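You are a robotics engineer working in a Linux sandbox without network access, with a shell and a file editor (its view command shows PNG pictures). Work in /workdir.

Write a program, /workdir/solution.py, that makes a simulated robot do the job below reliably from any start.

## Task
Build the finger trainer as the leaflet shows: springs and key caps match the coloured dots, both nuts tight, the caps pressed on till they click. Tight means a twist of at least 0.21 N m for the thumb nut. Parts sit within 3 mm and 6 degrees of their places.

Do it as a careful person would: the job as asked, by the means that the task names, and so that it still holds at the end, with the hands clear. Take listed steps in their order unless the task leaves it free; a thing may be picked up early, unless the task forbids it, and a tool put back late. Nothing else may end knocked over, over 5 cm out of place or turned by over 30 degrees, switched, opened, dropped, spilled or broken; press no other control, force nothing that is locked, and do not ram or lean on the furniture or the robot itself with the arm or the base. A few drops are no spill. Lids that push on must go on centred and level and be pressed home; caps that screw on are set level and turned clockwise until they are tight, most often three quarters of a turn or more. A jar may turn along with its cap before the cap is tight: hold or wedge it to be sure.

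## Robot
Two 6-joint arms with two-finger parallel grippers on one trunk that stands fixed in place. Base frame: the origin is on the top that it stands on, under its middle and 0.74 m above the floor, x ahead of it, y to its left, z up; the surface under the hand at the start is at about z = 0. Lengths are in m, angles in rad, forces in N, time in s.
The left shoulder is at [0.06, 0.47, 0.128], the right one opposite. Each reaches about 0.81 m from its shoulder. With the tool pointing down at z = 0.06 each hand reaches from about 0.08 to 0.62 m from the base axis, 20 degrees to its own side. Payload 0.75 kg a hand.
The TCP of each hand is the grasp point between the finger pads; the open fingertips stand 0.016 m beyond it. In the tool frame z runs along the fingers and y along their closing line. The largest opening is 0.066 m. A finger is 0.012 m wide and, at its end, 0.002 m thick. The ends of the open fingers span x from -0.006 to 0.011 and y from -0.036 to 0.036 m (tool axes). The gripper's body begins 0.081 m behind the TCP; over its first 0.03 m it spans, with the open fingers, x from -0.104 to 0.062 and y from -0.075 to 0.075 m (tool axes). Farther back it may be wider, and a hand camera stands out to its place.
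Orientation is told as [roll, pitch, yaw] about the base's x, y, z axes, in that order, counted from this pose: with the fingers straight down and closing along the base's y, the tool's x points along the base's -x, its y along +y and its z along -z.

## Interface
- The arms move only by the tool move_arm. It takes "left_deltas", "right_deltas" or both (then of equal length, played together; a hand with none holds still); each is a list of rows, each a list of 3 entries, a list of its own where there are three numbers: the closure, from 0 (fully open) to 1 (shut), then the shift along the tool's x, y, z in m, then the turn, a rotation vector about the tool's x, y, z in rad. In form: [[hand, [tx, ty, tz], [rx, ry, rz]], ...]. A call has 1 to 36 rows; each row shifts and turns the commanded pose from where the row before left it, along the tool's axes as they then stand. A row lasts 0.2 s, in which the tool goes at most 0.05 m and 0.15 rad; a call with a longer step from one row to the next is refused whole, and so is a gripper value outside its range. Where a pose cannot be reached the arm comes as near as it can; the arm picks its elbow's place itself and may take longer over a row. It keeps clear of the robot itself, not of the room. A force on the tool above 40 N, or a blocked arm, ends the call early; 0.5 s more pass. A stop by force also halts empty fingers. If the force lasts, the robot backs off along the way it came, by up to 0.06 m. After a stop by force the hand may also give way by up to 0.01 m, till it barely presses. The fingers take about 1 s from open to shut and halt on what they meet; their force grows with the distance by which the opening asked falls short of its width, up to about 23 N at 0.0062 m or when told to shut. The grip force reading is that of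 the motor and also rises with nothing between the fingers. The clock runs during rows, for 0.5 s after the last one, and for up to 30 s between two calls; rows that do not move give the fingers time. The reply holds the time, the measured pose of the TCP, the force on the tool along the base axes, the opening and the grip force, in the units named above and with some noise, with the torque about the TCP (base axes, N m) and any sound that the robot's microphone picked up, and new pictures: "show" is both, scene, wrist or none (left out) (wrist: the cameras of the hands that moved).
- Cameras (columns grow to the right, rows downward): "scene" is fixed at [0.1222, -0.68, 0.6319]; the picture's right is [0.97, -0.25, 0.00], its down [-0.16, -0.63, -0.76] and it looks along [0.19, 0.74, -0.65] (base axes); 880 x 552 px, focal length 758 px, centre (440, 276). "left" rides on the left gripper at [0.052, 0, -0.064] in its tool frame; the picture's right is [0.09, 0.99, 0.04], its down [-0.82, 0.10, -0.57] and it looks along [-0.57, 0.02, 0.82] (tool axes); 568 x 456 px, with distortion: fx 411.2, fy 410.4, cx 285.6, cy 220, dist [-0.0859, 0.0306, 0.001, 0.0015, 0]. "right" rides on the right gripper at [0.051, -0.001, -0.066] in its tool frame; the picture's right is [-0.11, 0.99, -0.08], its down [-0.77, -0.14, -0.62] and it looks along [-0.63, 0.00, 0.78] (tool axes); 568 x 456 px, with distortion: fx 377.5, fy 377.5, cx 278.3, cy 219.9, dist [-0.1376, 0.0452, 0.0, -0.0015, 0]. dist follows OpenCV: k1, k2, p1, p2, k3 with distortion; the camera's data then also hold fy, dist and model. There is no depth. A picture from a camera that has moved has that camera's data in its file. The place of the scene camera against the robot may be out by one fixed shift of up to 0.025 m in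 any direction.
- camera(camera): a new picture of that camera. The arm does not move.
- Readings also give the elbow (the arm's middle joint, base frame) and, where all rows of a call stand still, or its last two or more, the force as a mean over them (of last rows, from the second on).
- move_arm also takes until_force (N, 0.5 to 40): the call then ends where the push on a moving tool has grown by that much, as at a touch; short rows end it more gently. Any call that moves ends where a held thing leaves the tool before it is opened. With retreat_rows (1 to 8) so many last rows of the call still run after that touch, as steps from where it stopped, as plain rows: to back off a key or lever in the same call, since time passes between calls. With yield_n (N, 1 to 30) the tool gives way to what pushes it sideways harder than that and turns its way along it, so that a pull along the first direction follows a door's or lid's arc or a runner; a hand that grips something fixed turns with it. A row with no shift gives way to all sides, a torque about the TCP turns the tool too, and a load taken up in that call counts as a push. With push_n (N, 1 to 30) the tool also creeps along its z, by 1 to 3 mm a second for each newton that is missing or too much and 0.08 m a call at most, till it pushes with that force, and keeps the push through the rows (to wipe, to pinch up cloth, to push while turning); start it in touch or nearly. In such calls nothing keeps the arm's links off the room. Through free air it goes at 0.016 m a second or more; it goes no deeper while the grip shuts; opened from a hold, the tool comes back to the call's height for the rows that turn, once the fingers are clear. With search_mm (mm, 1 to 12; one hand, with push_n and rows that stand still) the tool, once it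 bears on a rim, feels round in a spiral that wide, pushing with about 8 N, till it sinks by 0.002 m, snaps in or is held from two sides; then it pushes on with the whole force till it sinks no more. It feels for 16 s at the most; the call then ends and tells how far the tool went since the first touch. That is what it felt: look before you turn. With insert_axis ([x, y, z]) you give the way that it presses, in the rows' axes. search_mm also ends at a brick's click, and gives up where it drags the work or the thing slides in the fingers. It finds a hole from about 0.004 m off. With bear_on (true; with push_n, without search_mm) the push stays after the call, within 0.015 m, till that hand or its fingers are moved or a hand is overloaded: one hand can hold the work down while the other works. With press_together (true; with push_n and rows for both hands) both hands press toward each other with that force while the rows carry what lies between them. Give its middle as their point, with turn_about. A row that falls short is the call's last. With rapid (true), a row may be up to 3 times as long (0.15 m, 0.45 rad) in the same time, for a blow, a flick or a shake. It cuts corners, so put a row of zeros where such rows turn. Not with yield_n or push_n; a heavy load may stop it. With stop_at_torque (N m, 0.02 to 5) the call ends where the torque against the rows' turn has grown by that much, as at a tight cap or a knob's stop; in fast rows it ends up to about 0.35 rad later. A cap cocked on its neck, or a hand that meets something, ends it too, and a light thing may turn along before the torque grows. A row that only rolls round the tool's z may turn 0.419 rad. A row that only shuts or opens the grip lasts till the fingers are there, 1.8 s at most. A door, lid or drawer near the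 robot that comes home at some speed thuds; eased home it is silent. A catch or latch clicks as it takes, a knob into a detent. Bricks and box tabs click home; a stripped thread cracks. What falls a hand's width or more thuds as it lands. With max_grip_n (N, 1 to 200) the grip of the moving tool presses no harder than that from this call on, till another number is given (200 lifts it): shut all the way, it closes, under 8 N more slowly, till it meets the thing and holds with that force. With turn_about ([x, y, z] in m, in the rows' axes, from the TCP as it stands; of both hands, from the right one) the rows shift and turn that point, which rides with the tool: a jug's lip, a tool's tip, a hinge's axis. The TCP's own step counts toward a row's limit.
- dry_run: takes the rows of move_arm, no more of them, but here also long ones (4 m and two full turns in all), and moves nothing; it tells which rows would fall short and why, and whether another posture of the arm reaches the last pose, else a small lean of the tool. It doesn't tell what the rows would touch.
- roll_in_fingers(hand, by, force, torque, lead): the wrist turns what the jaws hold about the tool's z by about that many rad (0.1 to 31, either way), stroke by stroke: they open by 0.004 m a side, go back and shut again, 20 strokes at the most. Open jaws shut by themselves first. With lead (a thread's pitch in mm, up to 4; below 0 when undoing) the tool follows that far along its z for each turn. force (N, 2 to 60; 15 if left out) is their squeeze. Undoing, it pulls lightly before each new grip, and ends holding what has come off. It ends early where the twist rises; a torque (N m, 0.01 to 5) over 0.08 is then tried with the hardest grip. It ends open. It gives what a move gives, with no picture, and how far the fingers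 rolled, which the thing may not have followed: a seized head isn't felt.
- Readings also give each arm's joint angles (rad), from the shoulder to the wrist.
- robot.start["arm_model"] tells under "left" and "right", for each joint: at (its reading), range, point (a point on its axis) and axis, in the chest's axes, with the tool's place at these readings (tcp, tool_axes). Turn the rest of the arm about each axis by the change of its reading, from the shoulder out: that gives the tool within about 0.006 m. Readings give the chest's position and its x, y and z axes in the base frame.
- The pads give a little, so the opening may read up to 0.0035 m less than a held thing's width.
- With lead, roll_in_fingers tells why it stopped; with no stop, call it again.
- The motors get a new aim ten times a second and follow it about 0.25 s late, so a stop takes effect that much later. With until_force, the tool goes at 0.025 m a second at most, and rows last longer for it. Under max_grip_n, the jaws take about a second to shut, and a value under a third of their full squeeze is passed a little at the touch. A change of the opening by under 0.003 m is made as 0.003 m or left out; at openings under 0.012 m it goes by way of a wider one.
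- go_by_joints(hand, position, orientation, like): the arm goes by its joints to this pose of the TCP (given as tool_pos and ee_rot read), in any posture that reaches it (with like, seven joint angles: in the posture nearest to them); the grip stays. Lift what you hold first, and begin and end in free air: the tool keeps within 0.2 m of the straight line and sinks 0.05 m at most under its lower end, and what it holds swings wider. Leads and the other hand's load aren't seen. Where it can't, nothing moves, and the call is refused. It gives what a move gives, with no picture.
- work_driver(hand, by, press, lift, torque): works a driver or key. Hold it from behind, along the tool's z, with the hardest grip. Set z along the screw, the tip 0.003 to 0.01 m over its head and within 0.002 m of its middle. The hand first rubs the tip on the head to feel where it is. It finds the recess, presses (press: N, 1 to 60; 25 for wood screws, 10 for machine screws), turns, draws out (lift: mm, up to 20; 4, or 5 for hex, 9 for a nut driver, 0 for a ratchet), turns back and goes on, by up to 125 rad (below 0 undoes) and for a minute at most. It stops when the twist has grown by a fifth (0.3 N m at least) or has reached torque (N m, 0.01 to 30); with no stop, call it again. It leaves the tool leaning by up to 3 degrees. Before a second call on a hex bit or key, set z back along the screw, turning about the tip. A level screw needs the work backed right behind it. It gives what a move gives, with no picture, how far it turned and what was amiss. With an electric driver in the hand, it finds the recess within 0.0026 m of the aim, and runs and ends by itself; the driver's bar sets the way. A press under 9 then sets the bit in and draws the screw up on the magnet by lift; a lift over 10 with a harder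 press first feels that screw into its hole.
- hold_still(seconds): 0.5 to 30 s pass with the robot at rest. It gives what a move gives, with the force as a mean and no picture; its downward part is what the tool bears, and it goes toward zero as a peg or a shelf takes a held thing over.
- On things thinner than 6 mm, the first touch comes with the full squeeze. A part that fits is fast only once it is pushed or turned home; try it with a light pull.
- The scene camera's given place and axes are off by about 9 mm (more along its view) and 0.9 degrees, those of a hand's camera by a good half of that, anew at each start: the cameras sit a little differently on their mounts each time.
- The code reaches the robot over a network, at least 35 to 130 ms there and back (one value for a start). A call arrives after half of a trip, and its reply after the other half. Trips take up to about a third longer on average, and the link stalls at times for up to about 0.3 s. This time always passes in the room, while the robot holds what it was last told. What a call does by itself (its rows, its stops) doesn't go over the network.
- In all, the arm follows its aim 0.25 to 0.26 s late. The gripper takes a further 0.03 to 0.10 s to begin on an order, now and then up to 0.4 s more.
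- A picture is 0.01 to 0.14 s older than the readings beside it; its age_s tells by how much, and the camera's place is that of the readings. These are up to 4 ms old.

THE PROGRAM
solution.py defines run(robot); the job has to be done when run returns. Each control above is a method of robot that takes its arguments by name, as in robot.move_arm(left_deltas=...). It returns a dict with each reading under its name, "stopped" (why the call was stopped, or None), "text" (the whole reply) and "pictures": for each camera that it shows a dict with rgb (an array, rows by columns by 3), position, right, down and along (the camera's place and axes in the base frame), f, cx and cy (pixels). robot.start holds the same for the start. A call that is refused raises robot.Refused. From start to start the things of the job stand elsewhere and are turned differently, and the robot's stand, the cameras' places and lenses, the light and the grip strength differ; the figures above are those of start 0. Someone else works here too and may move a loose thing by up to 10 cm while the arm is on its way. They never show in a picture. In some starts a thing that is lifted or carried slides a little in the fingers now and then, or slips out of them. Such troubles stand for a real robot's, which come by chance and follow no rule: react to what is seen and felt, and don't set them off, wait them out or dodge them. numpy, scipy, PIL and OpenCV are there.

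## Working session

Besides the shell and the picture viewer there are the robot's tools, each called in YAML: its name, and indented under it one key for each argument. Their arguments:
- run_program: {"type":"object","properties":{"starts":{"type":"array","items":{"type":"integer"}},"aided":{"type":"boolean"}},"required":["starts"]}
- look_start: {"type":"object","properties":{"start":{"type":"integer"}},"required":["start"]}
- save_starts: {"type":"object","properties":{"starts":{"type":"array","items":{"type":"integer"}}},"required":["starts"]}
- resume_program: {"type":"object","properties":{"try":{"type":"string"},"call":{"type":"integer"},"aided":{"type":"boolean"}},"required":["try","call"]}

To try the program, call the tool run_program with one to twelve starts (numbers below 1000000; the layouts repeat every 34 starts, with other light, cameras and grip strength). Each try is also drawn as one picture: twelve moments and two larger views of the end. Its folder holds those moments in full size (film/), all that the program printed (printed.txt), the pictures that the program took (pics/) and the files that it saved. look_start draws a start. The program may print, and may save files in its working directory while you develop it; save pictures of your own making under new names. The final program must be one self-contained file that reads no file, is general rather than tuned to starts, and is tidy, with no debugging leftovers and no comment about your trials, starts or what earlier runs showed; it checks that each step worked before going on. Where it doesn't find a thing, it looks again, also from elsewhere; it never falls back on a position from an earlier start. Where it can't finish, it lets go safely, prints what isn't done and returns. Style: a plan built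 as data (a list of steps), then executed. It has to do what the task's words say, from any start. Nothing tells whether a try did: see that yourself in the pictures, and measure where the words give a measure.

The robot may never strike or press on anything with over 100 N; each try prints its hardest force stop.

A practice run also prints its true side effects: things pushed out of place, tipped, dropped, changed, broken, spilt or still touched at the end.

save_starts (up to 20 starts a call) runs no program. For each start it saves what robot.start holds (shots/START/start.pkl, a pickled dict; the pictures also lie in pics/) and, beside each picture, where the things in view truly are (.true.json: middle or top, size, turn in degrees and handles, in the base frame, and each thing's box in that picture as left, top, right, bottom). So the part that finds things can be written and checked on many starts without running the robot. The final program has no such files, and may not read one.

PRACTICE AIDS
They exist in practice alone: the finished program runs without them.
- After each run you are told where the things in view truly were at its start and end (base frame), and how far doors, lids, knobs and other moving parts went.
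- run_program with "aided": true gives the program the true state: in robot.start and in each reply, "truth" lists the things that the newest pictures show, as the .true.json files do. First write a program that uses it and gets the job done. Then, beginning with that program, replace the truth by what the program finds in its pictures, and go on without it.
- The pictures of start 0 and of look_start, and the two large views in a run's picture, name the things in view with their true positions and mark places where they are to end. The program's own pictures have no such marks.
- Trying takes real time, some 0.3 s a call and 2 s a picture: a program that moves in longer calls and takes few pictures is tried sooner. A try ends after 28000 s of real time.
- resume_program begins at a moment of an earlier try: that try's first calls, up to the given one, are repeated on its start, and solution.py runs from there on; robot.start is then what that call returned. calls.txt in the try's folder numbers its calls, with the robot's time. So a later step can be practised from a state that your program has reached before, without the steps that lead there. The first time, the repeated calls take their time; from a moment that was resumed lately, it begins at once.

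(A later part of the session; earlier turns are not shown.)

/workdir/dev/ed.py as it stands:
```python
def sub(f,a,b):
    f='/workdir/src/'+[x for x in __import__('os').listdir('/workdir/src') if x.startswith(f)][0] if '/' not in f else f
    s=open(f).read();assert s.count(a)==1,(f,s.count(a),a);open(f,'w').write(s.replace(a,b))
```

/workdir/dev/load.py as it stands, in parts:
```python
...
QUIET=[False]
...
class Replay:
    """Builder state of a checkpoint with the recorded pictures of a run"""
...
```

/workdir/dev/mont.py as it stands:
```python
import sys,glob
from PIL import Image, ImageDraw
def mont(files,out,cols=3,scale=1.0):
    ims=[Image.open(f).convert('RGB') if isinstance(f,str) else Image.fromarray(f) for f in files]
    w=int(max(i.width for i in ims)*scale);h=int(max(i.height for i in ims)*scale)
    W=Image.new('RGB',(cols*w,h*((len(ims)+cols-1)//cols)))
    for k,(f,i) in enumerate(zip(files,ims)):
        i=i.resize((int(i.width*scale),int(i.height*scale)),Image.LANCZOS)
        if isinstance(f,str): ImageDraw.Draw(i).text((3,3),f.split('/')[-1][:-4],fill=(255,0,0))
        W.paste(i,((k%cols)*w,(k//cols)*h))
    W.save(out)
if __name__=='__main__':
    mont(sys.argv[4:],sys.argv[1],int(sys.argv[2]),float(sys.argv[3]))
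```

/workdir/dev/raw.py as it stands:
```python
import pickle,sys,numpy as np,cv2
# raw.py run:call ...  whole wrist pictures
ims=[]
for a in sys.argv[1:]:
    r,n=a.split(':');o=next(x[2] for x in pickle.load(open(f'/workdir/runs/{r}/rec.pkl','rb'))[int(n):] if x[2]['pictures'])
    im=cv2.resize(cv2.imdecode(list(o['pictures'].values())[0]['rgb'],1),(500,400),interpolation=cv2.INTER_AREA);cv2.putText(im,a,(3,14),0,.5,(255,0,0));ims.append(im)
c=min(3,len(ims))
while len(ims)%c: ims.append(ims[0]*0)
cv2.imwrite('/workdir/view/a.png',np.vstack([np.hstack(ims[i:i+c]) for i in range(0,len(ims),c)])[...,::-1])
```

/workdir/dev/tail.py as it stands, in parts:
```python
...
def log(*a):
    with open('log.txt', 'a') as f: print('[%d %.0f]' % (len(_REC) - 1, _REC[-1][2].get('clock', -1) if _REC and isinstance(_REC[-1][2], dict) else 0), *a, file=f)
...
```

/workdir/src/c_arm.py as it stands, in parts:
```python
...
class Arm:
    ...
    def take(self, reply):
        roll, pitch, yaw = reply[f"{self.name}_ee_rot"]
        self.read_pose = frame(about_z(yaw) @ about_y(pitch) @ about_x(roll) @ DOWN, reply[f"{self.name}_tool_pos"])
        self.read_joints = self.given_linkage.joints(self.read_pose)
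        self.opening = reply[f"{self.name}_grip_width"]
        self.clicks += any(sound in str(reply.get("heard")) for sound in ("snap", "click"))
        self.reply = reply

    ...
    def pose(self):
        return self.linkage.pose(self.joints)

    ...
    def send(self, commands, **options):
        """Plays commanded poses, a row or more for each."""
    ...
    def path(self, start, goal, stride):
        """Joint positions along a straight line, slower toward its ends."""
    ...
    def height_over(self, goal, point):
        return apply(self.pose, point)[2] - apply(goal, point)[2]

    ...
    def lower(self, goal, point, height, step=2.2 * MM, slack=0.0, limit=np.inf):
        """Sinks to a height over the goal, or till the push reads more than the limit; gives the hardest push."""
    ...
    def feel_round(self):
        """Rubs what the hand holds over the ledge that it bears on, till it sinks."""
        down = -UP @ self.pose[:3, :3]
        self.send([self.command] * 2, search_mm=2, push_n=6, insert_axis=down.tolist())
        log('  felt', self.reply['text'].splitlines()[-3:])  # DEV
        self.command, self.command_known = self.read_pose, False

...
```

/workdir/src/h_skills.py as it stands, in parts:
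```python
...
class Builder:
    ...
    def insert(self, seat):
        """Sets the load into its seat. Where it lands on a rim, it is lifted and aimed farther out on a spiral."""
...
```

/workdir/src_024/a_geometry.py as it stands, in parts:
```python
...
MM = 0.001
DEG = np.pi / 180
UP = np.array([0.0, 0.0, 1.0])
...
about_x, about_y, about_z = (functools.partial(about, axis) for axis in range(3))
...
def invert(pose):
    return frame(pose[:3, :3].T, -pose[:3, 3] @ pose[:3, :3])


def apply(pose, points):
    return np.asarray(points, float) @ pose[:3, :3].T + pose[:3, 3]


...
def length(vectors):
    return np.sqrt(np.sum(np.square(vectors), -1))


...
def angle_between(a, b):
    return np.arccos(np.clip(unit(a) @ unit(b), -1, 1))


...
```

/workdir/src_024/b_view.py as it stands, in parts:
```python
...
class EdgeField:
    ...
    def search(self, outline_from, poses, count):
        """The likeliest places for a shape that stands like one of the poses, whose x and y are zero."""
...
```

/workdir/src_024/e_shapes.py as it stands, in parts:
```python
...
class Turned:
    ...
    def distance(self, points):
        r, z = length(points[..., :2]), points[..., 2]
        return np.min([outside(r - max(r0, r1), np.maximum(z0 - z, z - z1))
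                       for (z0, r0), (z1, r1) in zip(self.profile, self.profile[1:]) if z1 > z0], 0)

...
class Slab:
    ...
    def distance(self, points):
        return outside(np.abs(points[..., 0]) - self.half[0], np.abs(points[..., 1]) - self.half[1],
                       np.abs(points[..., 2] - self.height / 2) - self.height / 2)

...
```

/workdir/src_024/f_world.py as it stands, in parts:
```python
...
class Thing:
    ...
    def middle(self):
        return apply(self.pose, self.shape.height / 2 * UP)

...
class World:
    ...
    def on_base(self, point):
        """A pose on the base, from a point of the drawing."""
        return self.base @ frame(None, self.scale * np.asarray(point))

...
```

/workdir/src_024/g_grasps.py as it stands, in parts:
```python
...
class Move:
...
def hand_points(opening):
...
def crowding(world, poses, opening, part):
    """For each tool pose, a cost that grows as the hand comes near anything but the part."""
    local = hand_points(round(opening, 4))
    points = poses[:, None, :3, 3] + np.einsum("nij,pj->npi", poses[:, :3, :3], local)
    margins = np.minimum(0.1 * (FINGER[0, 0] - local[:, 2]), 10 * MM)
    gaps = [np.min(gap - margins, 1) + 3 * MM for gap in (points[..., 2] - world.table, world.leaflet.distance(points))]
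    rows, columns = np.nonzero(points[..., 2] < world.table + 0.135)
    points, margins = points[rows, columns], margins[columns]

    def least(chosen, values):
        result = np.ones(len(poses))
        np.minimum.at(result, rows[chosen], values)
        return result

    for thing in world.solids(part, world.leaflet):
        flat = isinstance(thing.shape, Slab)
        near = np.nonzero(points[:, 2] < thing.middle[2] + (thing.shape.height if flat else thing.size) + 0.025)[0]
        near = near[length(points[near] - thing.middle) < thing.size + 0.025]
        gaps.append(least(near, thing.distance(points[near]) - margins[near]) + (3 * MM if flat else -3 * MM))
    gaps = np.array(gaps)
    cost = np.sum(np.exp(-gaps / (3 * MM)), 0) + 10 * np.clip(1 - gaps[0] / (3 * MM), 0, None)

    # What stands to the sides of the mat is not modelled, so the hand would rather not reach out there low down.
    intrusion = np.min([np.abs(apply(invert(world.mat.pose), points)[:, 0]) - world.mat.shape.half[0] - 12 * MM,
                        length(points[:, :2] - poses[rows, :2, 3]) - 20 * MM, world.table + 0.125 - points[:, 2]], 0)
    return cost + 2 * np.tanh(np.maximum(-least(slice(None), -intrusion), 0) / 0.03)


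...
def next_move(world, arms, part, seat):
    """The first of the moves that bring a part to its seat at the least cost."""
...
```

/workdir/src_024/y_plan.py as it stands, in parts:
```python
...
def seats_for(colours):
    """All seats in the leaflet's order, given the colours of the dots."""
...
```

```bash
cd /workdir && for f in runs/02[124]_start*/log.txt; do awk '/STEP mount plate/{p=1} p&&/landed/{l=l" "$0} p&&/placed/{print l, $0; exit}' $f | sed 's/\[[0-9]* [0-9]*\]//g; s/landed//g; s/  */ /g; s/\[ /[/g'; done | awk 'NF>16 || NR%4==0'; sed -n 78,101p src/e_shapes.py
```

```text
 [-0.33 -0.84 0.13] 13.9 placed [-12.78 -2.72 3.5 -1.03 0.15 -0.21] 0.84 0.68 178
 [0.19 0.36 6.24] 13.9 [-0.29 -0.53 0.25] 14.6 placed [-11.52 -0.31 1.3 -0.24 0.71 -0.12] 0.89 0.8 183
 [0.16 0.44 0.33] 11.5 placed [7.63 0.95 3.22 -0.39 0.06 -0.17] 0.91 0.78 179
 [0.15 -0.66 0.31] 10.4 placed [20.31 -1.99 5.24 0.41 0.26 -0.3 ] 0.91 0.75 184
 [0.41 -0.13 6.94] 13.0 [-0.49 -0.97 0.68] 6.5 placed [9.12 -1.15 -0.2 -0.46 -0.42 -0.29] 0.9 0.83 184
 [-0.01 0.09 6.46] 13.8 [-0.85 -0.24 0.35] 7.7 placed [-10.88 -0.47 0.11 0.16 0.6 -0.52] 0.91 0.77 184
 [0.49 -0.47 6.22] 13.8 [-0.26 -0.55 6.18] 11.9 [0.5 0.3 0.24] 12.1 placed [7.25 -2.78 0.07 -0.27 0.43 -0.45] 0.89 0.77 188
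 [0.12 -0.34 0.31] 9.7 placed [9.51 -0.06 -0.55 -0.22 -0.21 -0.08] 0.91 0.7 182
 [0.1 -0.54 6.39] 10.9 [-0.45 -0.73 6.43] 14.2 [0.06 0.96 -0.08] 9.2 placed [6.19 5.44 5.68 -1.1 -0.08 0.4 ] 0.92 0.76 159
 [-0.25 0.16 6.39] 8.0 [-0.52 0. 6.5 ] 7.1 [1.03 1.38 0.02] 11.2 placed [19.84 -9.11 -2.93 0.12 -0.06 0.74] 0.83 0.67 172
 [0.19 0.26 6.81] 7.3 [-0.05 -0.47 6.57] 12.1 [0.51 1.76 0.61] 10.4 placed [13.54 1.25 3.99 0.49 0.42 -0.74] 0.84 0.74 166
 [0.99 -0.47 2.07] 5.2 placed [13.44 -0.81 0.77 0.44 0.68 -0.51] 0.88 0.77 184
 [0.5 0.38 25.03] 7.1 [-0.2 -0.09 0.47] 11.2 placed [9.98 -0.12 -1.48 -0.63 0.08 -0.52] 0.88 0.78 168
 [0.45 -0.09 0.35] 15.6 placed [12.85 1.96 0.34 0.09 0.41 -0.21] 0.89 0.75 189
    return distance(way).min(1) < -0.2 * MM


def kit_shapes(scale):
    plate_holes = np.r_[np.c_[PEGS[:, :2] / MM, [6.95] * 5], np.c_[STUDS[:, :2] / MM, [4.45] * 2]] - (0, 22, 0)
    return {
        "spring": Turned([(0, 8), (0.9, 8.9), (28.7, 8.9), (29.6, 8)], (7.1, 7.1), scale),
        "plunger": Turned([(0, 4), (2.2, 5.9), (9.2, 5.9), (9.2, 10.9), (12.4, 10.9), (12.4, 6), (33.5, 6),
                           (35, 4.8), (35, 3.4), (42, 3.4), (43, 2.4)], (0, 0), scale),
        "spacer": Turned([(0, 9), (35, 9)], (4.3, 4.3), scale),
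        "nut": Turned([(0, 7.9), (4.2, 7.9), (4.2, 13.2), (14.2, 13.2)], (4.2, 4.2), scale),
        "cap": Turned([(0, 11.9), (13.2, 11.9), (14, 11.2)], (3.6, 0), scale),
        "stud": Turned([(0, 4), (58.8, 4)], (0, 0), scale),
        "peg": Turned([(0, 6), (8.7, 6)], (0, 0), scale),
        "plate": Slab((244, 48, 6), scale, plate_holes),
        "rack": Slab((250, 30, 12), scale, [(50 * i, 0, 6.7) for i in range(-2, 3)]),
        "stick": Slab((8, 64, 12), scale),
        "mat": Slab((540, 300, 10), scale, corner=16),
        "rest": Slab((150, 25, 8), scale),
        "base": Slab((250, 110, 18.3), scale, corner=16),
        "leaflet": Slab((430, 500, 100), 1),
    }
```

```bash
cd /workdir && python - <<'E'
import sys; sys.path.insert(0,'dev')
from ed import sub
sub('c','''        """Rubs what the hand holds over the ledge that it bears on, till it sinks."""
        down = -UP @ self.pose[:3, :3]
        self.send([self.command] * 2, search_mm=2, push_n=6, insert_axis=down.tolist())
        log('  felt', self.reply['text'].splitlines()[-3:])  # DEV
''','''        """Rubs what the hand holds over the ledge that it bears on, and follows it down once it sinks."""
        with contextlib.suppress(Stopped):
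            self.send([self.command] * 2, search_mm=2.5, push_n=6, insert_axis=(-UP @ self.pose[:3, :3]).tolist())
''')
sub('a','import collections\n','import collections\nimport contextlib\n')
sub('h','''            if safe < arm.height_over(tool, load.foot) < entry - 10 * MM:
                arm.feel_round()
                log('  after', (apply(arm.pose, load.foot) - apply(tool, load.foot)) * 1e3, arm.push)  # DEV
                arm.lower(tool, load.foot, 4 * MM, 4 * MM, 0.8 * MM, 11)
                arm.lower(tool, load.foot, -4 * MM, 1.8 * MM, 0.8 * MM, 8)
                log('  then', (apply(arm.pose, load.foot) - apply(tool, load.foot)) * 1e3, arm.push)  # DEV
''','''            for _ in range(3):  # a spacer fits its stud too closely for aim alone
                if seat.kind == "spacer" and safe < arm.height_over(tool, load.foot) < entry + 2 * MM:
                    arm.feel_round()
                    log('  felt', (apply(arm.pose, load.foot) - apply(tool, load.foot)) * 1e3, arm.push)  # DEV
''')
sub('y','''    """Each part is mounted and made fast. All is looked over before the plate hides it, after each nut, and last."""
    actions = {"plate": ["audit", "mount"], "nut"''','''    """Each part is mounted and made fast. All is looked over before and after the plate, after each nut, and last."""
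    actions = {"plate": ["audit", "mount", "audit"], "nut"''')
E
F='-e MOVE -e TROUBLE -e gripped -e hover -e found -e inspected'
dev/lg 024_start56 345 400 | grep $F | cut -c1-140;  dev/lg 024_start57 300 360 | grep $F | cut -c1-140;  dev/lg 024_start63 236 295 | grep $F | cut -c1-140; dev/lg 024_start59 900 960 | grep $F | cut -c1-140;  dev/lg 024_start59 514 560 | grep $F | cut -c1-140;  dev/lg 024_start59 675 720 | grep $F | cut -c1-140;  dev/lg 024_start51 262 340 | grep $F | cut -c1-140
```

```text
[345 561] MOVE plunger plain left [416.05 272.65 25.39] tilt 0 pitch 0 cost 0.2 
[346 565] hover [-0.05 -0.25 -0 0.21 0.22 -0 ] 0.78 0.72 73
[355 574] gripped 0.0 0.0113 25.8 [-2.38 -0.03 -1.58 0.04 -0.25 1.67]
[356 575] TROUBLE mount plunger the plunger did not come between the fingers
[386 648] found plunger plain [332.3 226.54 12.75] 103 0.63
[390 694] inspected 13 [3.26 -5.73 8.16 -0.17 0.13 -0.07] 103 0.73 0.5 299
[390 694] MOVE plunger plain left [332.27 226.6 13.04] tilt 103 pitch 60 cost 2.8 
[391 710] hover [-1.06 0.22 0.25 -0.01 0.38 -0.28] 0.76 0.4 96
[400 718] gripped 0.0101 0.0113 32.9 [-17.05 4.65 5.81 -0.54 1.86 -1.74]
[307 471] MOVE plunger plain right [512.22 1.87 26.4 ] tilt 0 pitch -30 cost 0.9 
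[308 475] hover [-0.21 -0.15 0 -0.59 -0.78 -0.01] 0.69 0.48 94
[316 483] gripped 0.0 0.0115 20.1 [-3.75 4.09 -0.78 4.02 -1.13 3.5 ]
[317 484] TROUBLE mount plunger the plunger did not come between the fingers
[346 550] found plunger plain [535.48 30.67 4.69] 103 0.43
[350 596] inspected 9 [-2.53 -71.8 -1.03 2.75 -0.53 0.05] 50 0.66 0.6 336
[350 596] MOVE plunger plain right [546.36 -35.42 10.52] tilt 50 pitch -70 cost 2.7 
[351 603] hover [4.07 -0.25 -3.35 0.18 -0.35 0.3 ] 0.69 0.58 106
[360 611] gripped 0.0101 0.0115 26.2 [-1.93 -0.89 0.86 0.67 -0.43 2.41]
[236 427] hover [0.08 -0.11 -0 0.16 0.11 -0 ] 0.61 0.27 85
[250 439] gripped 0.0206 0.0122 32.7 [1.63 -4.21 1.47 3.12 -1.38 7.35]
[251 441] TROUBLE mount plunger the plunger did not come between the fingers
[281 524] found plunger plain [504.64 49.48 25.47] 0 0.51
[281 524] MOVE plunger plain left [504.64 49.48 25.47] tilt 0 pitch -10 cost 0.5 
[282 539] hover [0.12 -0.21 -0 0.53 -0.1 -0.01] 0.66 0.41 83
[911 1558] inspected 13 [-5.84 -72.24 -1.19 0.38 -0.38 0.27] 48 0.78 0.7 177
[911 1558] MOVE cap green right [301.42 -265.11 8.78] tilt 48 pitch -40 cost 3.0 
[912 1565] hover [2.44 0.94 -2.27 0.08 0.03 0.06] 0.72 0.6 58
[915 1569] gripped 0.0 0.0236 19.0 [-10.47 22.92 -17.36 7.21 -1.47 -15.76]
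[916 1570] TROUBLE mount green cap the cap did not come between the fingers
[947 1650] found cap yellow [418.11 199.72 13.17] 0 0.84
[947 1650] found cap green [303.69 -271.9 4.33] 16 0.47
[952 1688] inspected 13 [-144.77 -275.15 1542.85 2.85 0.59 -0.76] 0 0.79 0.64 149
[952 1688] MOVE cap green right [303.64 -272.6 3.07] tilt 0 pitch -20 cost 2.8 
[953 1694] hover [-0 -0.04 -0 0.22 -0.09 -0.01] 0.73 0.36 47
[517 812] MOVE nut yellow right [383.51 -221.67 13.09] tilt 0 pitch -30 cost 1.0 
[519 821] hover [-0.02 0 -0 0.43 0.31 0 ] 0.04 0.01 97
[519 821] TROUBLE mount yellow nut the nut is not where it was
[550 898] found nut yellow [449.29 -161.9 13.16] 0 0.8
[550 898] found cap green [301.75 -264.98 8.53] 52 0.7
[550 898] MOVE nut yellow right [449.29 -161.9 13.16] tilt 0 pitch -30 cost 0.9 
[552 923] hover [0.02 0.5 0 0.41 -0.63 -0.01] 0.73 0.61 100
[558 929] gripped 0.0249 0.0262 24.9 [-1.12 5.92 -2.68 -0.35 0.64 0.47]
[677 1111] MOVE nut yellow right [469.57 -263.94 3.57] tilt 0 pitch -20 cost 1.6 
[679 1126] hover [-0.02 -0.04 0 -1.93 -2.49 -0.01] 0.38 0.12 82
[679 1126] TROUBLE mount yellow nut the nut is not where it was
[710 1205] found nut yellow [466.6 -261.5 5.4] 20 0.77
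[714 1237] inspected 15 [-0.02 -18.71 -2.93 0.34 -0.4 0.26] 19 0.83 0.77 304
[714 1237] MOVE nut yellow right [466.27 -261.87 5.55] tilt 19 pitch -40 cost 1.6 
[715 1245] hover [-0.28 0.04 0.75 0.21 0.03 0.07] 0.78 0.7 100
[267 470] MOVE plunger plain left [497.06 25.52 31.33] tilt 0 pitch -20 cost 0.6 
[268 474] hover [0.09 -0.01 0 -0.58 0.64 -0.01] 0.35 0.06 47
[268 474] TROUBLE mount plunger the plunger is not where it was
[298 543] found plunger plain [497.05 25.65 31.05] 0 0.5
[298 543] MOVE plunger plain left [497.05 25.65 31.05] tilt 0 pitch -20 cost 0.6 
[299 558] hover [-0.01 0.05 0 -0.71 0.52 -0.01] 0.38 0.05 46
[299 558] TROUBLE mount plunger the plunger is not where it was
[329 628] found plunger plain [497.34 25.93 29.55] 0 0.57
[329 628] MOVE plunger plain left [497.34 25.93 29.55] tilt 0 pitch -20 cost 0.6 
[330 642] hover [-0.2 -0.48 -0 -1.62 0.04 -0.01] 0.61 0.04 39
[338 650] gripped 0.0109 0.0125 32.9 [-3.02 -4.35 2.8 0.34 -0.25 0.04]
```

```bash
cd /workdir && dev/lg 024_start57 308 316 -s | cut -c1-100; dev/lg 024_start63 234 250 -s | cut -c1-120; dev/lg 024_start59 912 915 -s | cut -c1-100;  dev/lg 024_start59 953 965 -s | cut -c1-100; grep 'found cap green' runs/024_start59/log.txt; python dev/raw.py 024_start57:308 024_start63:236 024_start59:912 024_start59:953 024_start51:268 024_start56:346
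```

```text
[308 475] hover [-0.21 -0.15 0 -0.59 -0.78 -0.01] 0.69 0.48 94
[310 478] sink [-0.22 0.09 11.41] [3 6 2] 2.6
[311 479] sink [0.29 -0 10.01] [3 4 2] 2.9
[312 480] sink [0.97 -0.07 8.21] [-1 -1 4] 3.5
[313 481] sink [0.22 0.08 5.02] [-1 1 3] 2.7
[314 481] sink [0.83 0.06 3.22] [-3 -3 1] 3.6
[315 482] sink [-0.85 -0.49 -1.66] [-4 4 -7] 3.0
[316 483] gripped 0.0 0.0115 20.1 [-3.75 4.09 -0.78 4.02 -1.13 3.5 ]
[235 423] placed [0.74 -5.84 -0 0.78 0.22 0.36] 0.8 0.73 91
[235 423] CHECKPOINT
[235 423] STEP mount plunger
[235 423] MOVE plunger plain left [505.45 50.39 25.33] tilt 0 pitch -10 cost 0.5 
[236 427] hover [0.08 -0.11 -0 0.16 0.11 -0 ] 0.61 0.27 85
[238 430] sink [-0.28 -0.66 16.41] [0 -4 1] 1.7
[239 430] sink [-0.27 -0.24 14.81] [0 -4 1] 2.4
[240 431] sink [-0.06 -0.18 14.71] [0 -4 1] -0.7
[241 432] sink [1.58 0.04 14.9 ] [3 -12 2] 1.3
[242 433] sink [-0.99 -0.13 5.51] [1 -1 3] 0.6
[243 434] sink [-0.7 0.63 1.42] [-2 -5 -1] 0.8
[244 434] sink [-0.64 0.69 1.42] [-2 -4 -4] -2.1
[245 435] sink [-0.48 0.69 1.42] [-2 -6 -4] -1.4
[246 436] sink [0.08 -0.19 2.61] [0 -8 -1] -4.4
[247 437] sink [0.97 0.08 4.11] [0 -12 1] -0.7
[248 438] sink [2.31 0.05 3.01] [-1 -18 1] 1.4
[249 438] sink [-1.58 -0.98 -7.39] [1 -4 1] 0.5
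[250 439] gripped 0.0206 0.0122 32.7 [1.63 -4.21 1.47 3.12 -1.38 7.35]
[912 1565] hover [2.44 0.94 -2.27 0.08 0.03 0.06] 0.72 0.6 58
[914 1568] sink [3.81 4.81 16.96] [-9 16 -31] 10.1
[915 1569] gripped 0.0 0.0236 19.0 [-10.47 22.92 -17.36 7.21 -1.47 -15.76]
[953 1694] hover [-0 -0.04 -0 0.22 -0.09 -0.01] 0.73 0.36 47
[955 1696] sink [-0.68 0.26 12.45] [-1 6 4] 4.5
[956 1697] sink [-0.17 0.03 10.17] [-1 6 -0] 4.7
[957 1698] sink [0.62 -0.05 7.12] [-1 6 -2] 3.5
[958 1699] sink [-0.05 -0.51 5.1 ] [-4 8 -4] 3.8
[959 1700] sink [-1.13 0.64 2.41] [-0 1 6] 2.7
[960 1701] sink [-1 0.28 -0.36] [-1 -0 -2] 4.9
[961 1702] gripped 0.0222 0.0236 25.2 [-1.25 -0.28 -3.62 -0.1 -1.04 0.42]
[963 1711] in hand [-0.95 -6.18 0 -0.02 -0.12 1.23] 0.75 0.69 35 0.0222 
[963 1711] base [-2.3 0.31 1.38 0.45 0.13 0.06] 0.78 84
[965 1713] sink [-0.91 0.91 22.24] [-1 1 -1] 4.7
[51 142] found cap green [ 295.91 -266.43    8.75] 34 0.76
[550 898] found cap green [ 301.75 -264.98    8.53] 52 0.7
[947 1650] found cap green [ 303.69 -271.9     4.33] 16 0.47
```

View /workdir/view/a.png

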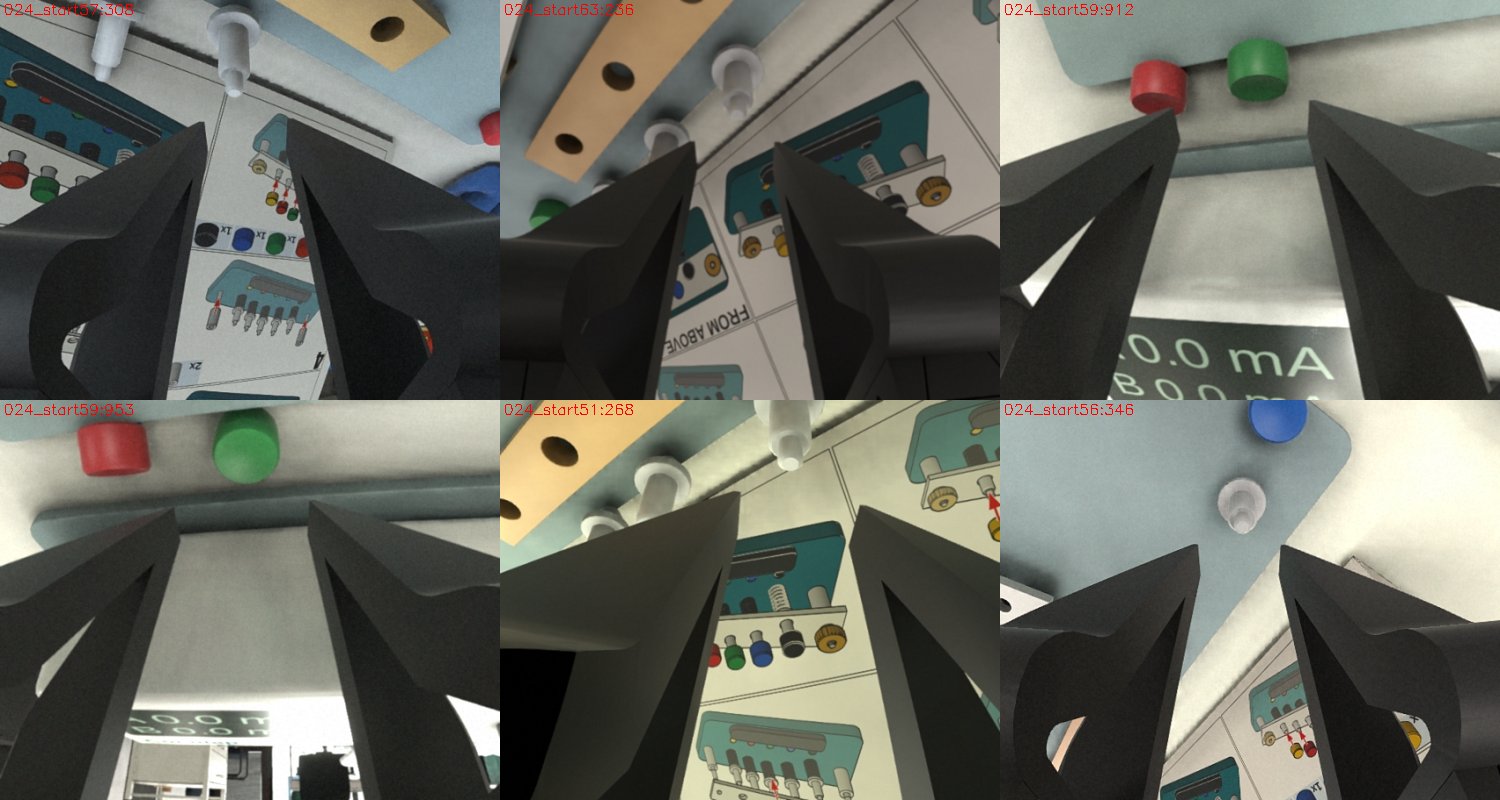

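```bash
cd /workdir && ls shots/0 shots/0/pics; python - <<'E'
import json,glob
for f in glob.glob('/workdir/shots/0/pics/*right*.true.json'):
    d=json.load(open(f)); 
    for t in (d if isinstance(d,list) else d.get('things',d)):
        if not any(k in t['name'] for k in ('plunger','spring','cap','nut','spacer','plug','lead')): print(t)
E
cat dev/t32.py | head -20
```

```text
shots/0:
pics
start.pkl

shots/0/pics:
000_left.json
000_left.png
000_left.true.json
000_right.json
000_right.png
000_right.true.json
000_scene.json
000_scene.png
000_scene.true.json
{'name': 'trainer base', 'centre': [0.271, -0.05, 0.048], 'size': [0.248, 0.109, 0.076], 'yaw': -92.0, 'tilt': 0, 'foot_top_z': [0.01, 0.086], 'box': [287, -31, 579, 54]}
{'name': 'guide plate', 'centre': [0.382, -0.055, 0.025], 'size': [0.242, 0.048, 0.006], 'yaw': 81.0, 'tilt': 0, 'foot_top_z': [0.022, 0.028], 'box': [298, 64, 548, 124]}
from load import *
for s in sys.argv[1:]:
    L=open(f'/workdir/runs/021_start{s}/log.txt').read().splitlines();prev=None
    r=Replay(f'021_start{s}',f'021_start{s}/ck51.pkl');w=r.w
    ev=[(int(l[1:].split()[0]),next(int(m[1:].split()[0]) for m in L[i:] if 'CHECKPOINT' in m)) for i,l in enumerate(L) if 'STEP survey' in l][:7]
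    for (a,b),(c,_) in zip(ev,ev[1:]+[(len(r.R),0)]):
        V=[r.view(n) for n in range(a+1,b+1) if r.R[n][2]['pictures']];t=time.time();print(s,b,end=' ');w.find_leaflet(V);G=[]
        for n in range(a,c):
            for arm in r.b.arms:
                if arm.name+'_deltas' in r.R[n][1]:
                    arm.take(r.R[n][2]);H=hand_points(round(arm.opening,3));d=w.leaflet.distance(apply(arm.pose,H));G.append((d.min()*1e3,n,H[d.argmin()]*1e3))
        print('    %.1fs least gap'%(time.time()-t),*min(G,key=lambda g:g[0]))
```

```bash
cd /workdir && cat dev/load.py; cat > dev/t43.py <<'E'
from load import *
import json,glob,os
for run in sorted(glob.glob('/workdir/runs/02[12]_start*')):
    s=int(run.split('start')[1]); name=os.path.basename(run)
    ck=sorted(int(os.path.basename(c)[2:-4]) for c in glob.glob(run+'/ck*.pkl'))[1]
    if name.startswith('021') and os.path.exists(f'/workdir/runs/022_start{s}'): continue
    w=Replay(name,f'{name}/ck{ck}.pkl').w; T={}
    for f in glob.glob(f'/workdir/shots/{s}/pics/*.true.json'):
        d=json.load(open(f))
        for t in (d if isinstance(d,list) else d.get('things',d)):
            if not any(k in t['name'] for k in ('plunger','spring','cap','nut','spacer','plug','lead','base','plate')): T[t['name']]=t
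    out=[]
    for n,t in T.items():
        if 'centre' not in t or 'size' not in t: continue
        c=np.array(t['centre']); R=about_z(t.get('yaw',0)*DEG); P=np.array([c+R@(np.array(t['size'])*(i,j,0)/2) for i in (-1,1) for j in (-1,1)])
        Q=apply(invert(w.mat.pose),P)
        out.append('%s side %+d gap %.0f y %.0f..%.0f top %.0f'%(n[:12],np.sign(c[1]),(np.abs(Q[:,0]).min()-w.mat.shape.half[0])*1e3,Q[:,1].min()*1e3,Q[:,1].max()*1e3,(t['foot_top_z'][1]-w.table)*1e3))
    print(s,'%.2f'%w.scale,' | '.join(out))
E
cd dev && python t43.py
```

```text
import glob,sys,pickle,time
sys.path.insert(0,'/workdir/dev')
QUIET=[False]
def log(*a):
    if not QUIET[0]: print(*a)
for _f in sorted(glob.glob('/workdir/src/[a-z]_*.py')): exec(compile(open(_f).read(),_f,'exec'))
from mont import mont
np.set_printoptions(suppress=True,linewidth=200,precision=2)
def fat(o):
    o=dict(o);o['pictures']={c:{**p,'rgb':cv2.imdecode(p['rgb'],1)} for c,p in o['pictures'].items()};return o
def rec(run): return pickle.load(open(f'/workdir/runs/{run}/rec.pkl','rb'))
class Fake:
    class Refused(Exception): pass
    def __init__(s,start): s.start=start;s.o=start
    def camera(s,camera): return s.o
def view_of(arm,o):
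    arm.robot.o=o
    if arm.name+'_ee_rot' in o: arm.take(o)
    return arm.look()
import base64,zlib
_t=open('/workdir/dev/tail.py').read();_pk=pickle;_IMS=[];_REC=[0]
exec(_t[_t.index('def show('):_t.index('_run = run')])
class Replay:
    """Builder state of a checkpoint with the recorded pictures of a run"""
    def __init__(s,run,ck=None):
        s.R=rec(run);ck=ck or max(glob.glob(f'/workdir/runs/{run}/ck*.pkl'),key=lambda f:-int(f.split('ck')[-1][:-4]))
        s.b=restore(Fake(None),base64.b64encode(zlib.compress(open(ck if ck[0]=='/' else '/workdir/runs/'+ck,'rb').read())));s.w=s.b.world
        s.w.shapes=kit_shapes(s.w.scale)
        for p in s.w.parts: p.shape=s.w.shapes[p.kind]
    def view(s,n):
        o=fat(s.R[n][2]);a=s.b.arms[int('left' not in o['pictures'])];k=n
        while isinstance(s.R[k][2],str) or a.name+'_ee_rot' not in s.R[k][2]: k-=1
        a.take(s.R[k][2]);return view_of(a,o)
def flush(cols=8):
    ims=[im for _,im in _IMS];cols=min(cols,len(ims))
    while len(ims)%cols: ims.append(ims[0]*0)
    cv2.imwrite('/workdir/view/a.png',np.vstack([np.hstack(ims[i:i+cols]) for i in range(0,len(ims),cols)])[...,::-1])
1 0.96 
13 1.03 
19 1.00 
2 1.03 
4 1.02 
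9 1.00 
0 0.99 
10 1.05 
11 0.96 
14 0.97 
16 0.93 
20 0.97 
21 0.95 
3 1.06 
5 0.99 
6 0.97 
7 1.06 
8 0.97 
```

```bash
cd /workdir && python - <<'E'
import json,glob,collections
c=collections.Counter(); ex={}
for f in glob.glob('/workdir/shots/*/pics/*.true.json'):
    d=json.load(open(f))
    for t in (d if isinstance(d,list) else d.get('things',d)):
        c[t['name']]+=1; ex.setdefault(t['name'],[]).append((f.split('/')[3],t))
print(dict(c))
for n in c:
    if not any(k in n for k in ('plunger','spring','cap','nut','spacer','plug','lead','base','plate')):
        for e in ex[n][:3]: print(e)
E
python dev/mont.py view/a.png 3 0.6 shots/25/pics/000_scene.png shots/8/pics/000_scene.png shots/28/pics/000_scene.png shots/15/pics/000_scene.png shots/3/pics/000_scene.png shots/20/pics/000_scene.png
```

```text
{'trainer base': 111, 'black spring': 111, 'plunger': 552, 'blue spring': 111, 'green spring': 111, 'red spring': 111, 'yellow spring': 111, 'guide plate': 111, 'spacer': 222, 'black key cap': 108, 'blue key cap': 111, 'green key cap': 6}
```

View /workdir/view/a.png

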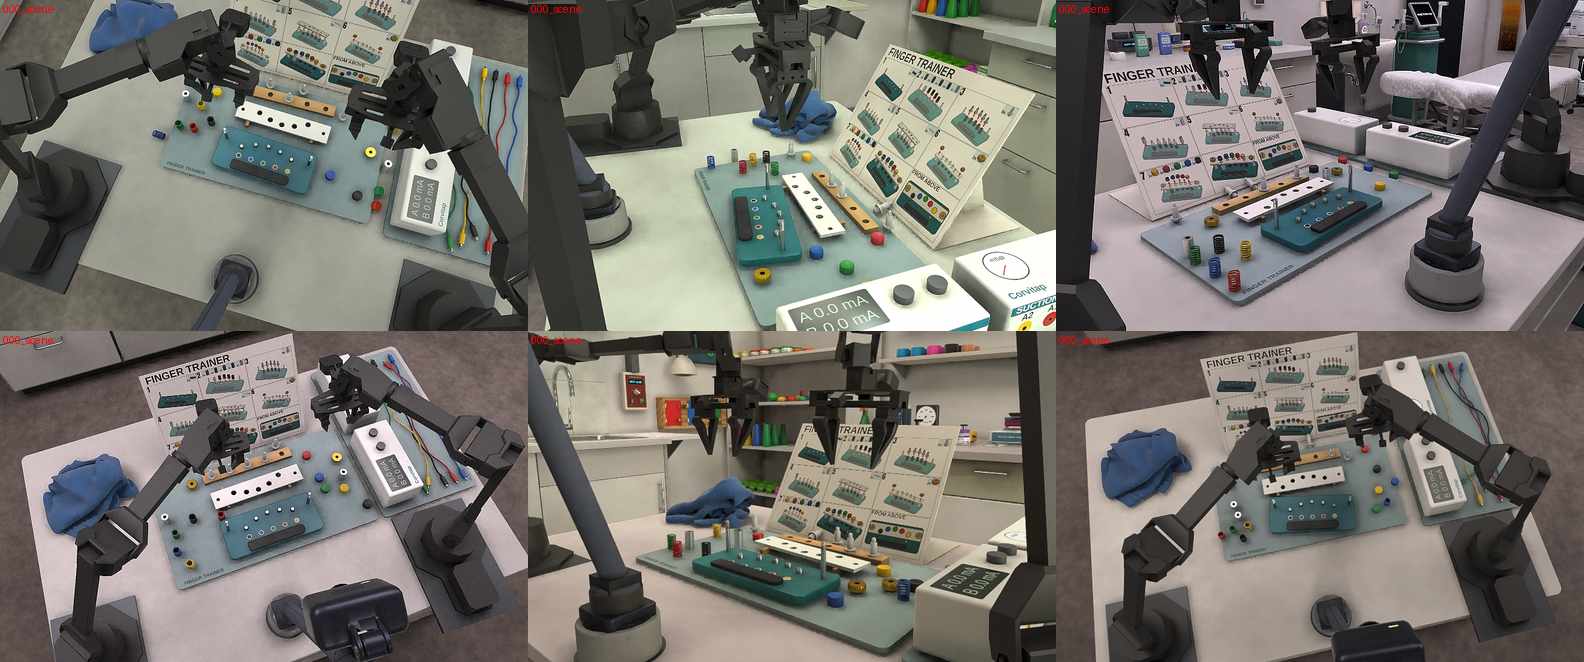

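```bash
cd /workdir && cat > dev/t44.py <<'E'
from load import *
import os
for run in sorted(sum([glob.glob(f'/workdir/runs/{r}_start*') for r in sys.argv[1:]],[])):
    name=os.path.basename(run)
    ck=sorted(int(os.path.basename(c)[2:-4]) for c in glob.glob(run+'/ck*.pkl'))[1]
    r=Replay(name,f'{name}/ck{ck}.pkl'); w=r.w; G={1:[],-1:[]}; L=[]
    for n in range(ck,len(r.R)):
        for arm in r.b.arms:
            if arm.name+'_deltas' in r.R[n][1] and not isinstance(r.R[n][2],str):
                arm.take(r.R[n][2]); P=apply(arm.pose,hand_points(round(arm.opening,3))); x=np.abs(apply(invert(w.mat.pose),P)[:,0])-w.mat.shape.half[0]; z=P[:,2]-w.table
                d=np.minimum(x-0.035,0.112-z); k=d.argmax(); G[int(np.sign(P[k,1]-w.mat.middle[1]))].append((round(d[k]*1e3),n,round(x[k]*1e3),round(z[k]*1e3)))
                L.append((round(w.leaflet.distance(P).min()*1e3),n))
    print(name,'right',max(G[-1]),'left',max(G[1]),'leaflet',min(L))
E
cd dev && python t44.py 022 024
```

```text
022_start0 right (-11, 831, 24, 11) left (-10, 118, 86, 122) leaflet (22, 324)
022_start10 right (-20, 851, 18, 132) left (-25, 158, 10, 120) leaflet (25, 255)
022_start11 right (15, 643, 53, 97) left (71, 64, 128, 41) leaflet (8, 871)
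022_start14 right (9, 980, 44, 89) left (-19, 435, 16, 125) leaflet (4, 401)
022_start16 right (-15, 813, 23, 127) left (30, 419, 65, 78) leaflet (3, 309)
022_start20 right (20, 723, 61, 92) left (-22, 421, 13, 122) leaflet (3, 344)
022_start21 right (-2, 914, 33, 92) left (3, 90, 42, 109) leaflet (3, 275)
022_start3 right (-19, 956, 16, 131) left (-17, 514, 18, 127) leaflet (8, 401)
022_start5 right (-18, 1089, 19, 130) left (80, 191, 176, 32) leaflet (20, 381)
022_start6 right (-18, 953, 20, 130) left (1, 561, 66, 111) leaflet (1, 306)
022_start7 right (-17, 1050, 20, 129) left (-10, 426, 27, 122) leaflet (7, 332)
022_start8 right (-8, 492, 27, 24) left (-3, 59, 46, 115) leaflet (5, 385)
024_start46 right (-22, 158, 85, 134) left (0, 60, 51, 112) leaflet (15, 355)
024_start49 right (-18, 864, 22, 130) left (-19, 376, 21, 131) leaflet (26, 314)
024_start51 right (-20, 1034, 15, 132) left (-15, 513, 20, 126) leaflet (24, 399)
024_start52 right (-19, 636, 23, 131) left (-25, 193, 10, 93) leaflet (20, 518)
024_start56 right (-1, 1317, 34, 91) left (20, 59, 55, 75) leaflet (3, 319)
024_start57 right (20, 1004, 55, 62) left (-1, 148, 34, 88) leaflet (-1, 359)
024_start58 right (-17, 953, 20, 129) left (-21, 574, 14, 129) leaflet (10, 345)
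024_start59 right (14, 917, 52, 98) left (94, 95, 185, 18) leaflet (30, 275)
024_start60 right (-16, 1282, 19, 128) left (-24, 116, 11, 129) leaflet (6, 406)
024_start61 right (-19, 308, 16, 127) left (-6, 59, 39, 118) leaflet (22, 250)
024_start62 right (23, 909, 82, 89) left (-2, 119, 59, 114) leaflet (4, 272)
024_start63 right (-21, 723, 14, 133) left (-21, 178, 14, 102) leaflet (20, 390)
```

```bash
cd /workdir && for a in 022_start11:643 022_start20:723 024_start57:1004 024_start62:909 022_start14:980; do r=${a%:*}; n=${a#*:}; dev/lg $r $((n-16)) $((n+1)) -s | grep -e MOVE | cut -c1-130;  dev/lg $r $((n-2)) $((n+1)) -s | cut -c1-90 | tr '\n' ' '; echo; done
cat > dev/t45.py <<'E'
from load import *
import os,re
QUIET[0]=True
def intr(w,pose,opening):
    P=apply(pose,hand_points(round(opening,3))); x=np.abs(apply(invert(w.mat.pose),P)[:,0])-w.mat.shape.half[0]; z=P[:,2]-w.table
    return round(np.minimum(x-0.035,0.112-z).max()*1e3)
for run in sorted(glob.glob('/workdir/runs/02[124]_start*'))[int(sys.argv[1])::2]:
    name=os.path.basename(run)
    if name.startswith('021') and os.path.exists(run.replace('021','022')): continue
    ck=sorted(int(os.path.basename(c)[2:-4]) for c in glob.glob(run+'/ck*.pkl'))[1]
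    r=Replay(name,f'{name}/ck{ck}.pkl'); w=r.w
    if not getattr(w,'leaflet',None): continue
    for p in w.parts + [w.mat] + w.holders: p.shape = w.shapes[p.kind]
    out=[]
    for seat in seats_for(r.b.colours):
        target=w.on_base(seat.point); P=[x for x in w.loose if (x.kind,x.colour)==(seat.kind,seat.colour)]
        if not P: continue
        part=min(P,key=lambda x:length(x.middle-target[:3,3])); x=abs(apply(invert(w.mat.pose),part.middle)[0])-w.mat.shape.half[0]
        if x>-0.03 or (part.toppled and x>-0.12):
            m=next_move(w,r.b.arms,part,target); i=intr(w,m.start@m.grasp,m.opening)
            if i>-5 or m.cost>3.5: out.append('%s%d %s%d: %s c%.1f i%d%s'%(seat.kind[:3],np.degrees(angle_between(part.pose[:3,2],UP)),'RL'[int(part.middle[1]>0)],x*1e3,m.arm.name[0],m.cost,i,' relay'*(m.target is not target)))
        w.loose.remove(part); part.pose=target; w.mounted[seat]=part
    if out: print(name[2:].replace('_start',':'),' | '.join(out),flush=True)
E
cd dev && ./par t45.py | sort
```

```text
[634 1005] MOVE nut yellow right [465.04 -296.32 -0.33] tilt 0 pitch 10 cost 1.9 
[641 1018] sink [0.52 1.81 2.31] [1 -2 1] 3.6 [642 1019] sink [0.05 0.81 -0.18] [-0 -2 1] 4.0 [643 1020] gripped 0.025 0.0253 29.8 [0.94 -2.07 0.8 -0.64 0.09 0.96] 
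[715 1140] MOVE nut yellow right [505.36 -268.25 0.57] tilt 0 pitch 0 cost 2.0 
[721 1153] sink [0.18 0.71 2.75] [-3 -1 5] 2.7 [722 1154] sink [0.8 0.64 -0.25] [-1 2 -5] 3.0 [723 1154] gripped 0.0259 0.0257 32.7 [4.6 -0.9 -6.53 0.21 -0.98 0.43] 
[996 1503] MOVE cap green right [387.19 -336.24 3.55] tilt 0 pitch 0 cost 2.1 
[1002 1514] sink [0.1 0.29 4.45] [-3 8 7] 5.5 [1003 1515] sink [-0.64 0.41 0.48] [-1 6 3] 3.9 [1004 1516] gripped 0.0221 0.0228 25.9 [-2.76 5.77 -2.05 0.15 -0.94 0.05] 
[900 1386] MOVE cap red right [452.34 -293.37 -1.28] tilt 0 pitch 0 cost 2.1 
[907 1396] sink [-0.45 0.5 1.99] [-0 -2 -3] 4.3 [908 1397] sink [-0.05 0.4 0.29] [1 -2 -3] 4.0 [909 1398] gripped 0.0212 0.0226 29.6 [2.47 -3 -5.02 -0.03 0.34 0.53] 
[970 1612] MOVE cap red right [245.16 -275.31 6.59] tilt 41 pitch -40 cost 2.5 
[978 1625] sink [0.26 -0.43 0.04] [-2 0 1] 5.0 [979 1626] gripped 0.0219 0.0232 24.3 [-3.36 0.4 5.84 -0.14 0.47 0.14] [981 1634] in hand [0.06 13.7 -0 -0.02 0.19 -0.13] 0.81 0.74 39 0.0219  [981 1634] base [0.47 0.92 1.9 0.03 -0.41 -0.17] 0.76 89 
2:0 spr89 L19: l c3.6 i-14 | cap81 R15: r c3.5 i93
2:11 spr64 L22: l c4.4 i76 | nut0 R20: r c1.9 i13 | cap103 R-93: r c8.0 i-47 relay
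2:14 cap41 R8: r c2.5 i20
2:16 spr0 L19: l c1.9 i29 | spa0 L24: l c1.9 i32
2:20 nut0 R-18: r c2.0 i19
2:21 spr0 L9: l c1.5 i3 | cap0 R18: r c2.0 i-3
2:5 spr87 L19: l c5.8 i41
2:6 nut0 L-20: l c2.0 i1
4:46 spr0 L-12: l c2.3 i0
4:56 spr0 L15: l c2.1 i20
4:57 spr0 L18: l c2.1 i-1 | cap0 R20: r c2.0 i20
4:59 spr89 L27: l c4.1 i92 | cap34 R7: r c3.2 i55 | cap31 R8: r c2.1 i-1
4:62 spr0 L-18: l c1.3 i-2 | cap0 R22: r c2.0 i22 | cap0 R23: r c2.0 i21 | cap0 R21: r c2.0 i22
```

```bash
cd /workdir && python - <<'E'
import sys; sys.path.insert(0,'dev')
from ed import sub
sub('g','''    # What stands to the sides of the mat is not modelled, so the hand would rather not reach out there low down.
    intrusion = np.min([np.abs(apply(invert(world.mat.pose), points)[:, 0]) - world.mat.shape.half[0] - 12 * MM,
                        length(points[:, :2] - poses[rows, :2, 3]) - 20 * MM, world.table + 0.125 - points[:, 2]], 0)
    return cost + 2 * np.tanh(np.maximum(-least(slice(None), -intrusion), 0) / 0.03)
''','''    # What stands to the sides of the mat is not modelled, so low down the hand keeps out of there if it can.
    out, tips_out = (np.abs(apply(invert(world.mat.pose), spots)[:, 0]) for spots in (points, poses[rows, :3, 3]))
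    intrusion = np.minimum(out - np.maximum(world.mat.shape.half[0], tips_out) - 12 * MM, ceiling - points[:, 2])
    return cost + np.clip(-least(slice(None), -intrusion) / (15 * MM), 0, 4) ** 2
''')
sub('g','''    rows, columns = np.nonzero(points[..., 2] < world.table + 0.135)
''','''    ceiling = world.table + 0.13
    rows, columns = np.nonzero(points[..., 2] < ceiling)
''')
E
cd dev && ./par t45.py | sort
```

```text
2:0 cap81 R15: r c6.1 i4 relay
2:11 spr64 L22: l c6.5 i25 | nut0 R20: r c0.8 i0 | cap103 R-93: r c8.0 i-47 relay
2:14 cap41 R8: r c2.1 i-1
2:16 spr0 L19: l c0.8 i-2 | spa0 L24: l c0.7 i2
2:21 cap0 R18: r c1.0 i-3
2:5 spr87 L19: l c6.6 i18 relay
2:8 spa0 R18: r c0.7 i-2
4:56 spr0 L15: l c1.7 i0
4:57 spr0 L18: l c0.9 i-1 | cap0 R20: r c1.0 i0
4:59 spr89 L27: l c6.5 i15 relay | cap34 R7: r c2.9 i0 | cap31 R8: r c1.4 i-1
4:62 spr0 L-18: l c1.5 i-2 | cap0 R22: r c0.9 i0 | cap0 R23: r c0.9 i1 | cap0 R21: r c0.9 i-1
```

```bash
cd /workdir && cat > dev/t46.py <<'E'
import glob, re, sys, collections, numpy as np
num=lambda s:[float(x) for x in re.findall(r'-?\d+\.?\d*(?:e-?\d+)?', s)]
rows=[]
for f in sorted(sum([glob.glob(f'/workdir/runs/{r}_start*/log.txt') for r in sys.argv[1:]], [])):
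    S=[]
    for l in open(f):
        if ' MOVE ' in l: mv=' '.join(l.split()[3:4]+l.split()[5:6])+' p'+re.search(r'pitch (-?\d+)', l).group(1); S=[]
        if ' sink ' in l: S.append(num(l.split('sink')[1]))
        if ' gripped ' in l:
            g=num(l.split('gripped')[1]); rows.append((f.split('/')[3][1:].replace('_start',':'), l.split()[0][1:], mv, [round(s[2],1) for s in S[-5:]], g[-3:], round((g[0]-g[1])*1e3,1)))
G=np.array([r[4] for r in rows]); print(len(G), 'mean', G.mean(0).round(2), 'pct', np.percentile(G,[1,5,50,95,99],axis=0).round(1).T.tolist())
for r in rows:
    if abs(r[4][0])>2.5 or abs(r[4][2])>3 or abs(r[5]+1.2)>3: print(*r)
E
python dev/t46.py 022 024; sed -n '/^FINGER/,/^$/p' src/b_view.py; grep -n -A8 'def finger_corners' src/b_view.py
```

```text
500 mean [ 0.16 -0.02  0.87] pct [[-1.6, -1.0, 0.1, 1.3, 2.3], [-1.9, -1.0, -0.0, 1.1, 1.8], [-0.6, -0.4, 0.8, 2.5, 4.2]]
22:0 234 plunger right p-10 [8.7, 6.7, 2.9, 0.7, -0.9] [1.02, 0.18, 4.03] -1.1
22:10 224 plunger left p-20 [6.8, 3.6, 2.7, -2.9] [-0.11, -0.04, 3.33] -1.2
22:11 252 plunger right p-10 [9.5, 7.4, 4.4, 1.1, -0.3] [1.4, -0.97, 3.59] -1.5
22:11 280 plunger right p0 [10.6, 7.1, 3.2, 0.9, -4.2] [1.78, -0.63, 4.22] -1.3
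22:6 241 plunger left p0 [6.1, 4.7, 4.6, 2.3, -3.1] [1.18, 0.02, 3.29] -1.2
22:7 486 spacer right p-30 [5.1, 5.2, 5.2, 2.3, -1.8] [4.88, -0.12, 6.44] -2.3
22:8 263 plunger left p-10 [8.9, 5.2, 3.7, 0.8, -0.6] [2.28, 0.59, 4.41] -1.3
22:8 564 plate right p0 [8.2, 5.3, 3.6, 1.9, -2.3] [1.07, 0.53, 4.8] -0.7
24:51 368 plunger right p-20 [8.0, 5.8, 3.4, 3.2, -1.8] [1.4, 1.39, 3.15] -1.3
24:52 482 plate left p0 [7.2, 5.1, 2.6, 0.7, -1.7] [0.37, -0.28, 4.13] -1.0
24:56 355 plunger left p0 [5.5, 3.8, 1.4, 1.0, -0.6] [0.04, -0.25, 1.67] -11.3
24:57 316 plunger right p-30 [10.0, 8.2, 5.0, 3.2, -1.7] [4.02, -1.13, 3.5] -11.5
24:58 249 plunger right p-20 [4.5, 5.3, 1.5, 0.9, -4.3] [2.51, -1.25, 4.46] -1.1
24:59 915 cap right p-40 [17.0] [7.21, -1.47, -15.76] -23.6
24:59 996 cap right p-40 [12.6, 11.7, 8.6, 6.5, 5.7] [1.57, 1.07, -4.04] -1.4
24:61 221 plunger left p0 [10.2, 7.0, 4.5, 1.9, -3.3] [0.87, -0.52, 3.34] -1.1
24:61 497 plate left p-10 [9.5, 6.8, 4.6, 2.2, -2.7] [0.29, -0.04, 3.2] -0.7
24:63 250 plunger left p-10 [1.4, 2.6, 4.1, 3.0, -7.4] [3.12, -1.38, 7.35] 8.4
24:63 328 plunger right p-20 [11.4, 7.6, 6.0, 4.8, -1.7] [1.49, 0.79, 3.38] -1.3
FINGER = np.array([[16, -2, 8.5, 0, 1.5], [-26, -20, 21, 2.5, 22], [-44, -28, 31, 4, 28], [-62, -22, 23, 4, 28]]) * MM

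9:def finger_corners(opening, side):
10-    """Four corners for each section of a finger, in the tool's frame."""
11-    z, low, high = FINGER.T[:3]
12-    inner, outer = side * (opening / 2 + FINGER.T[3:])
13-    return np.stack([np.c_[x, y, z] for x, y in ((low, inner), (high, inner), (high, outer), (low, outer))], 1)
14-
15-
16-class View:
17-    """A hand camera's picture with the pose from which it was taken."""
```

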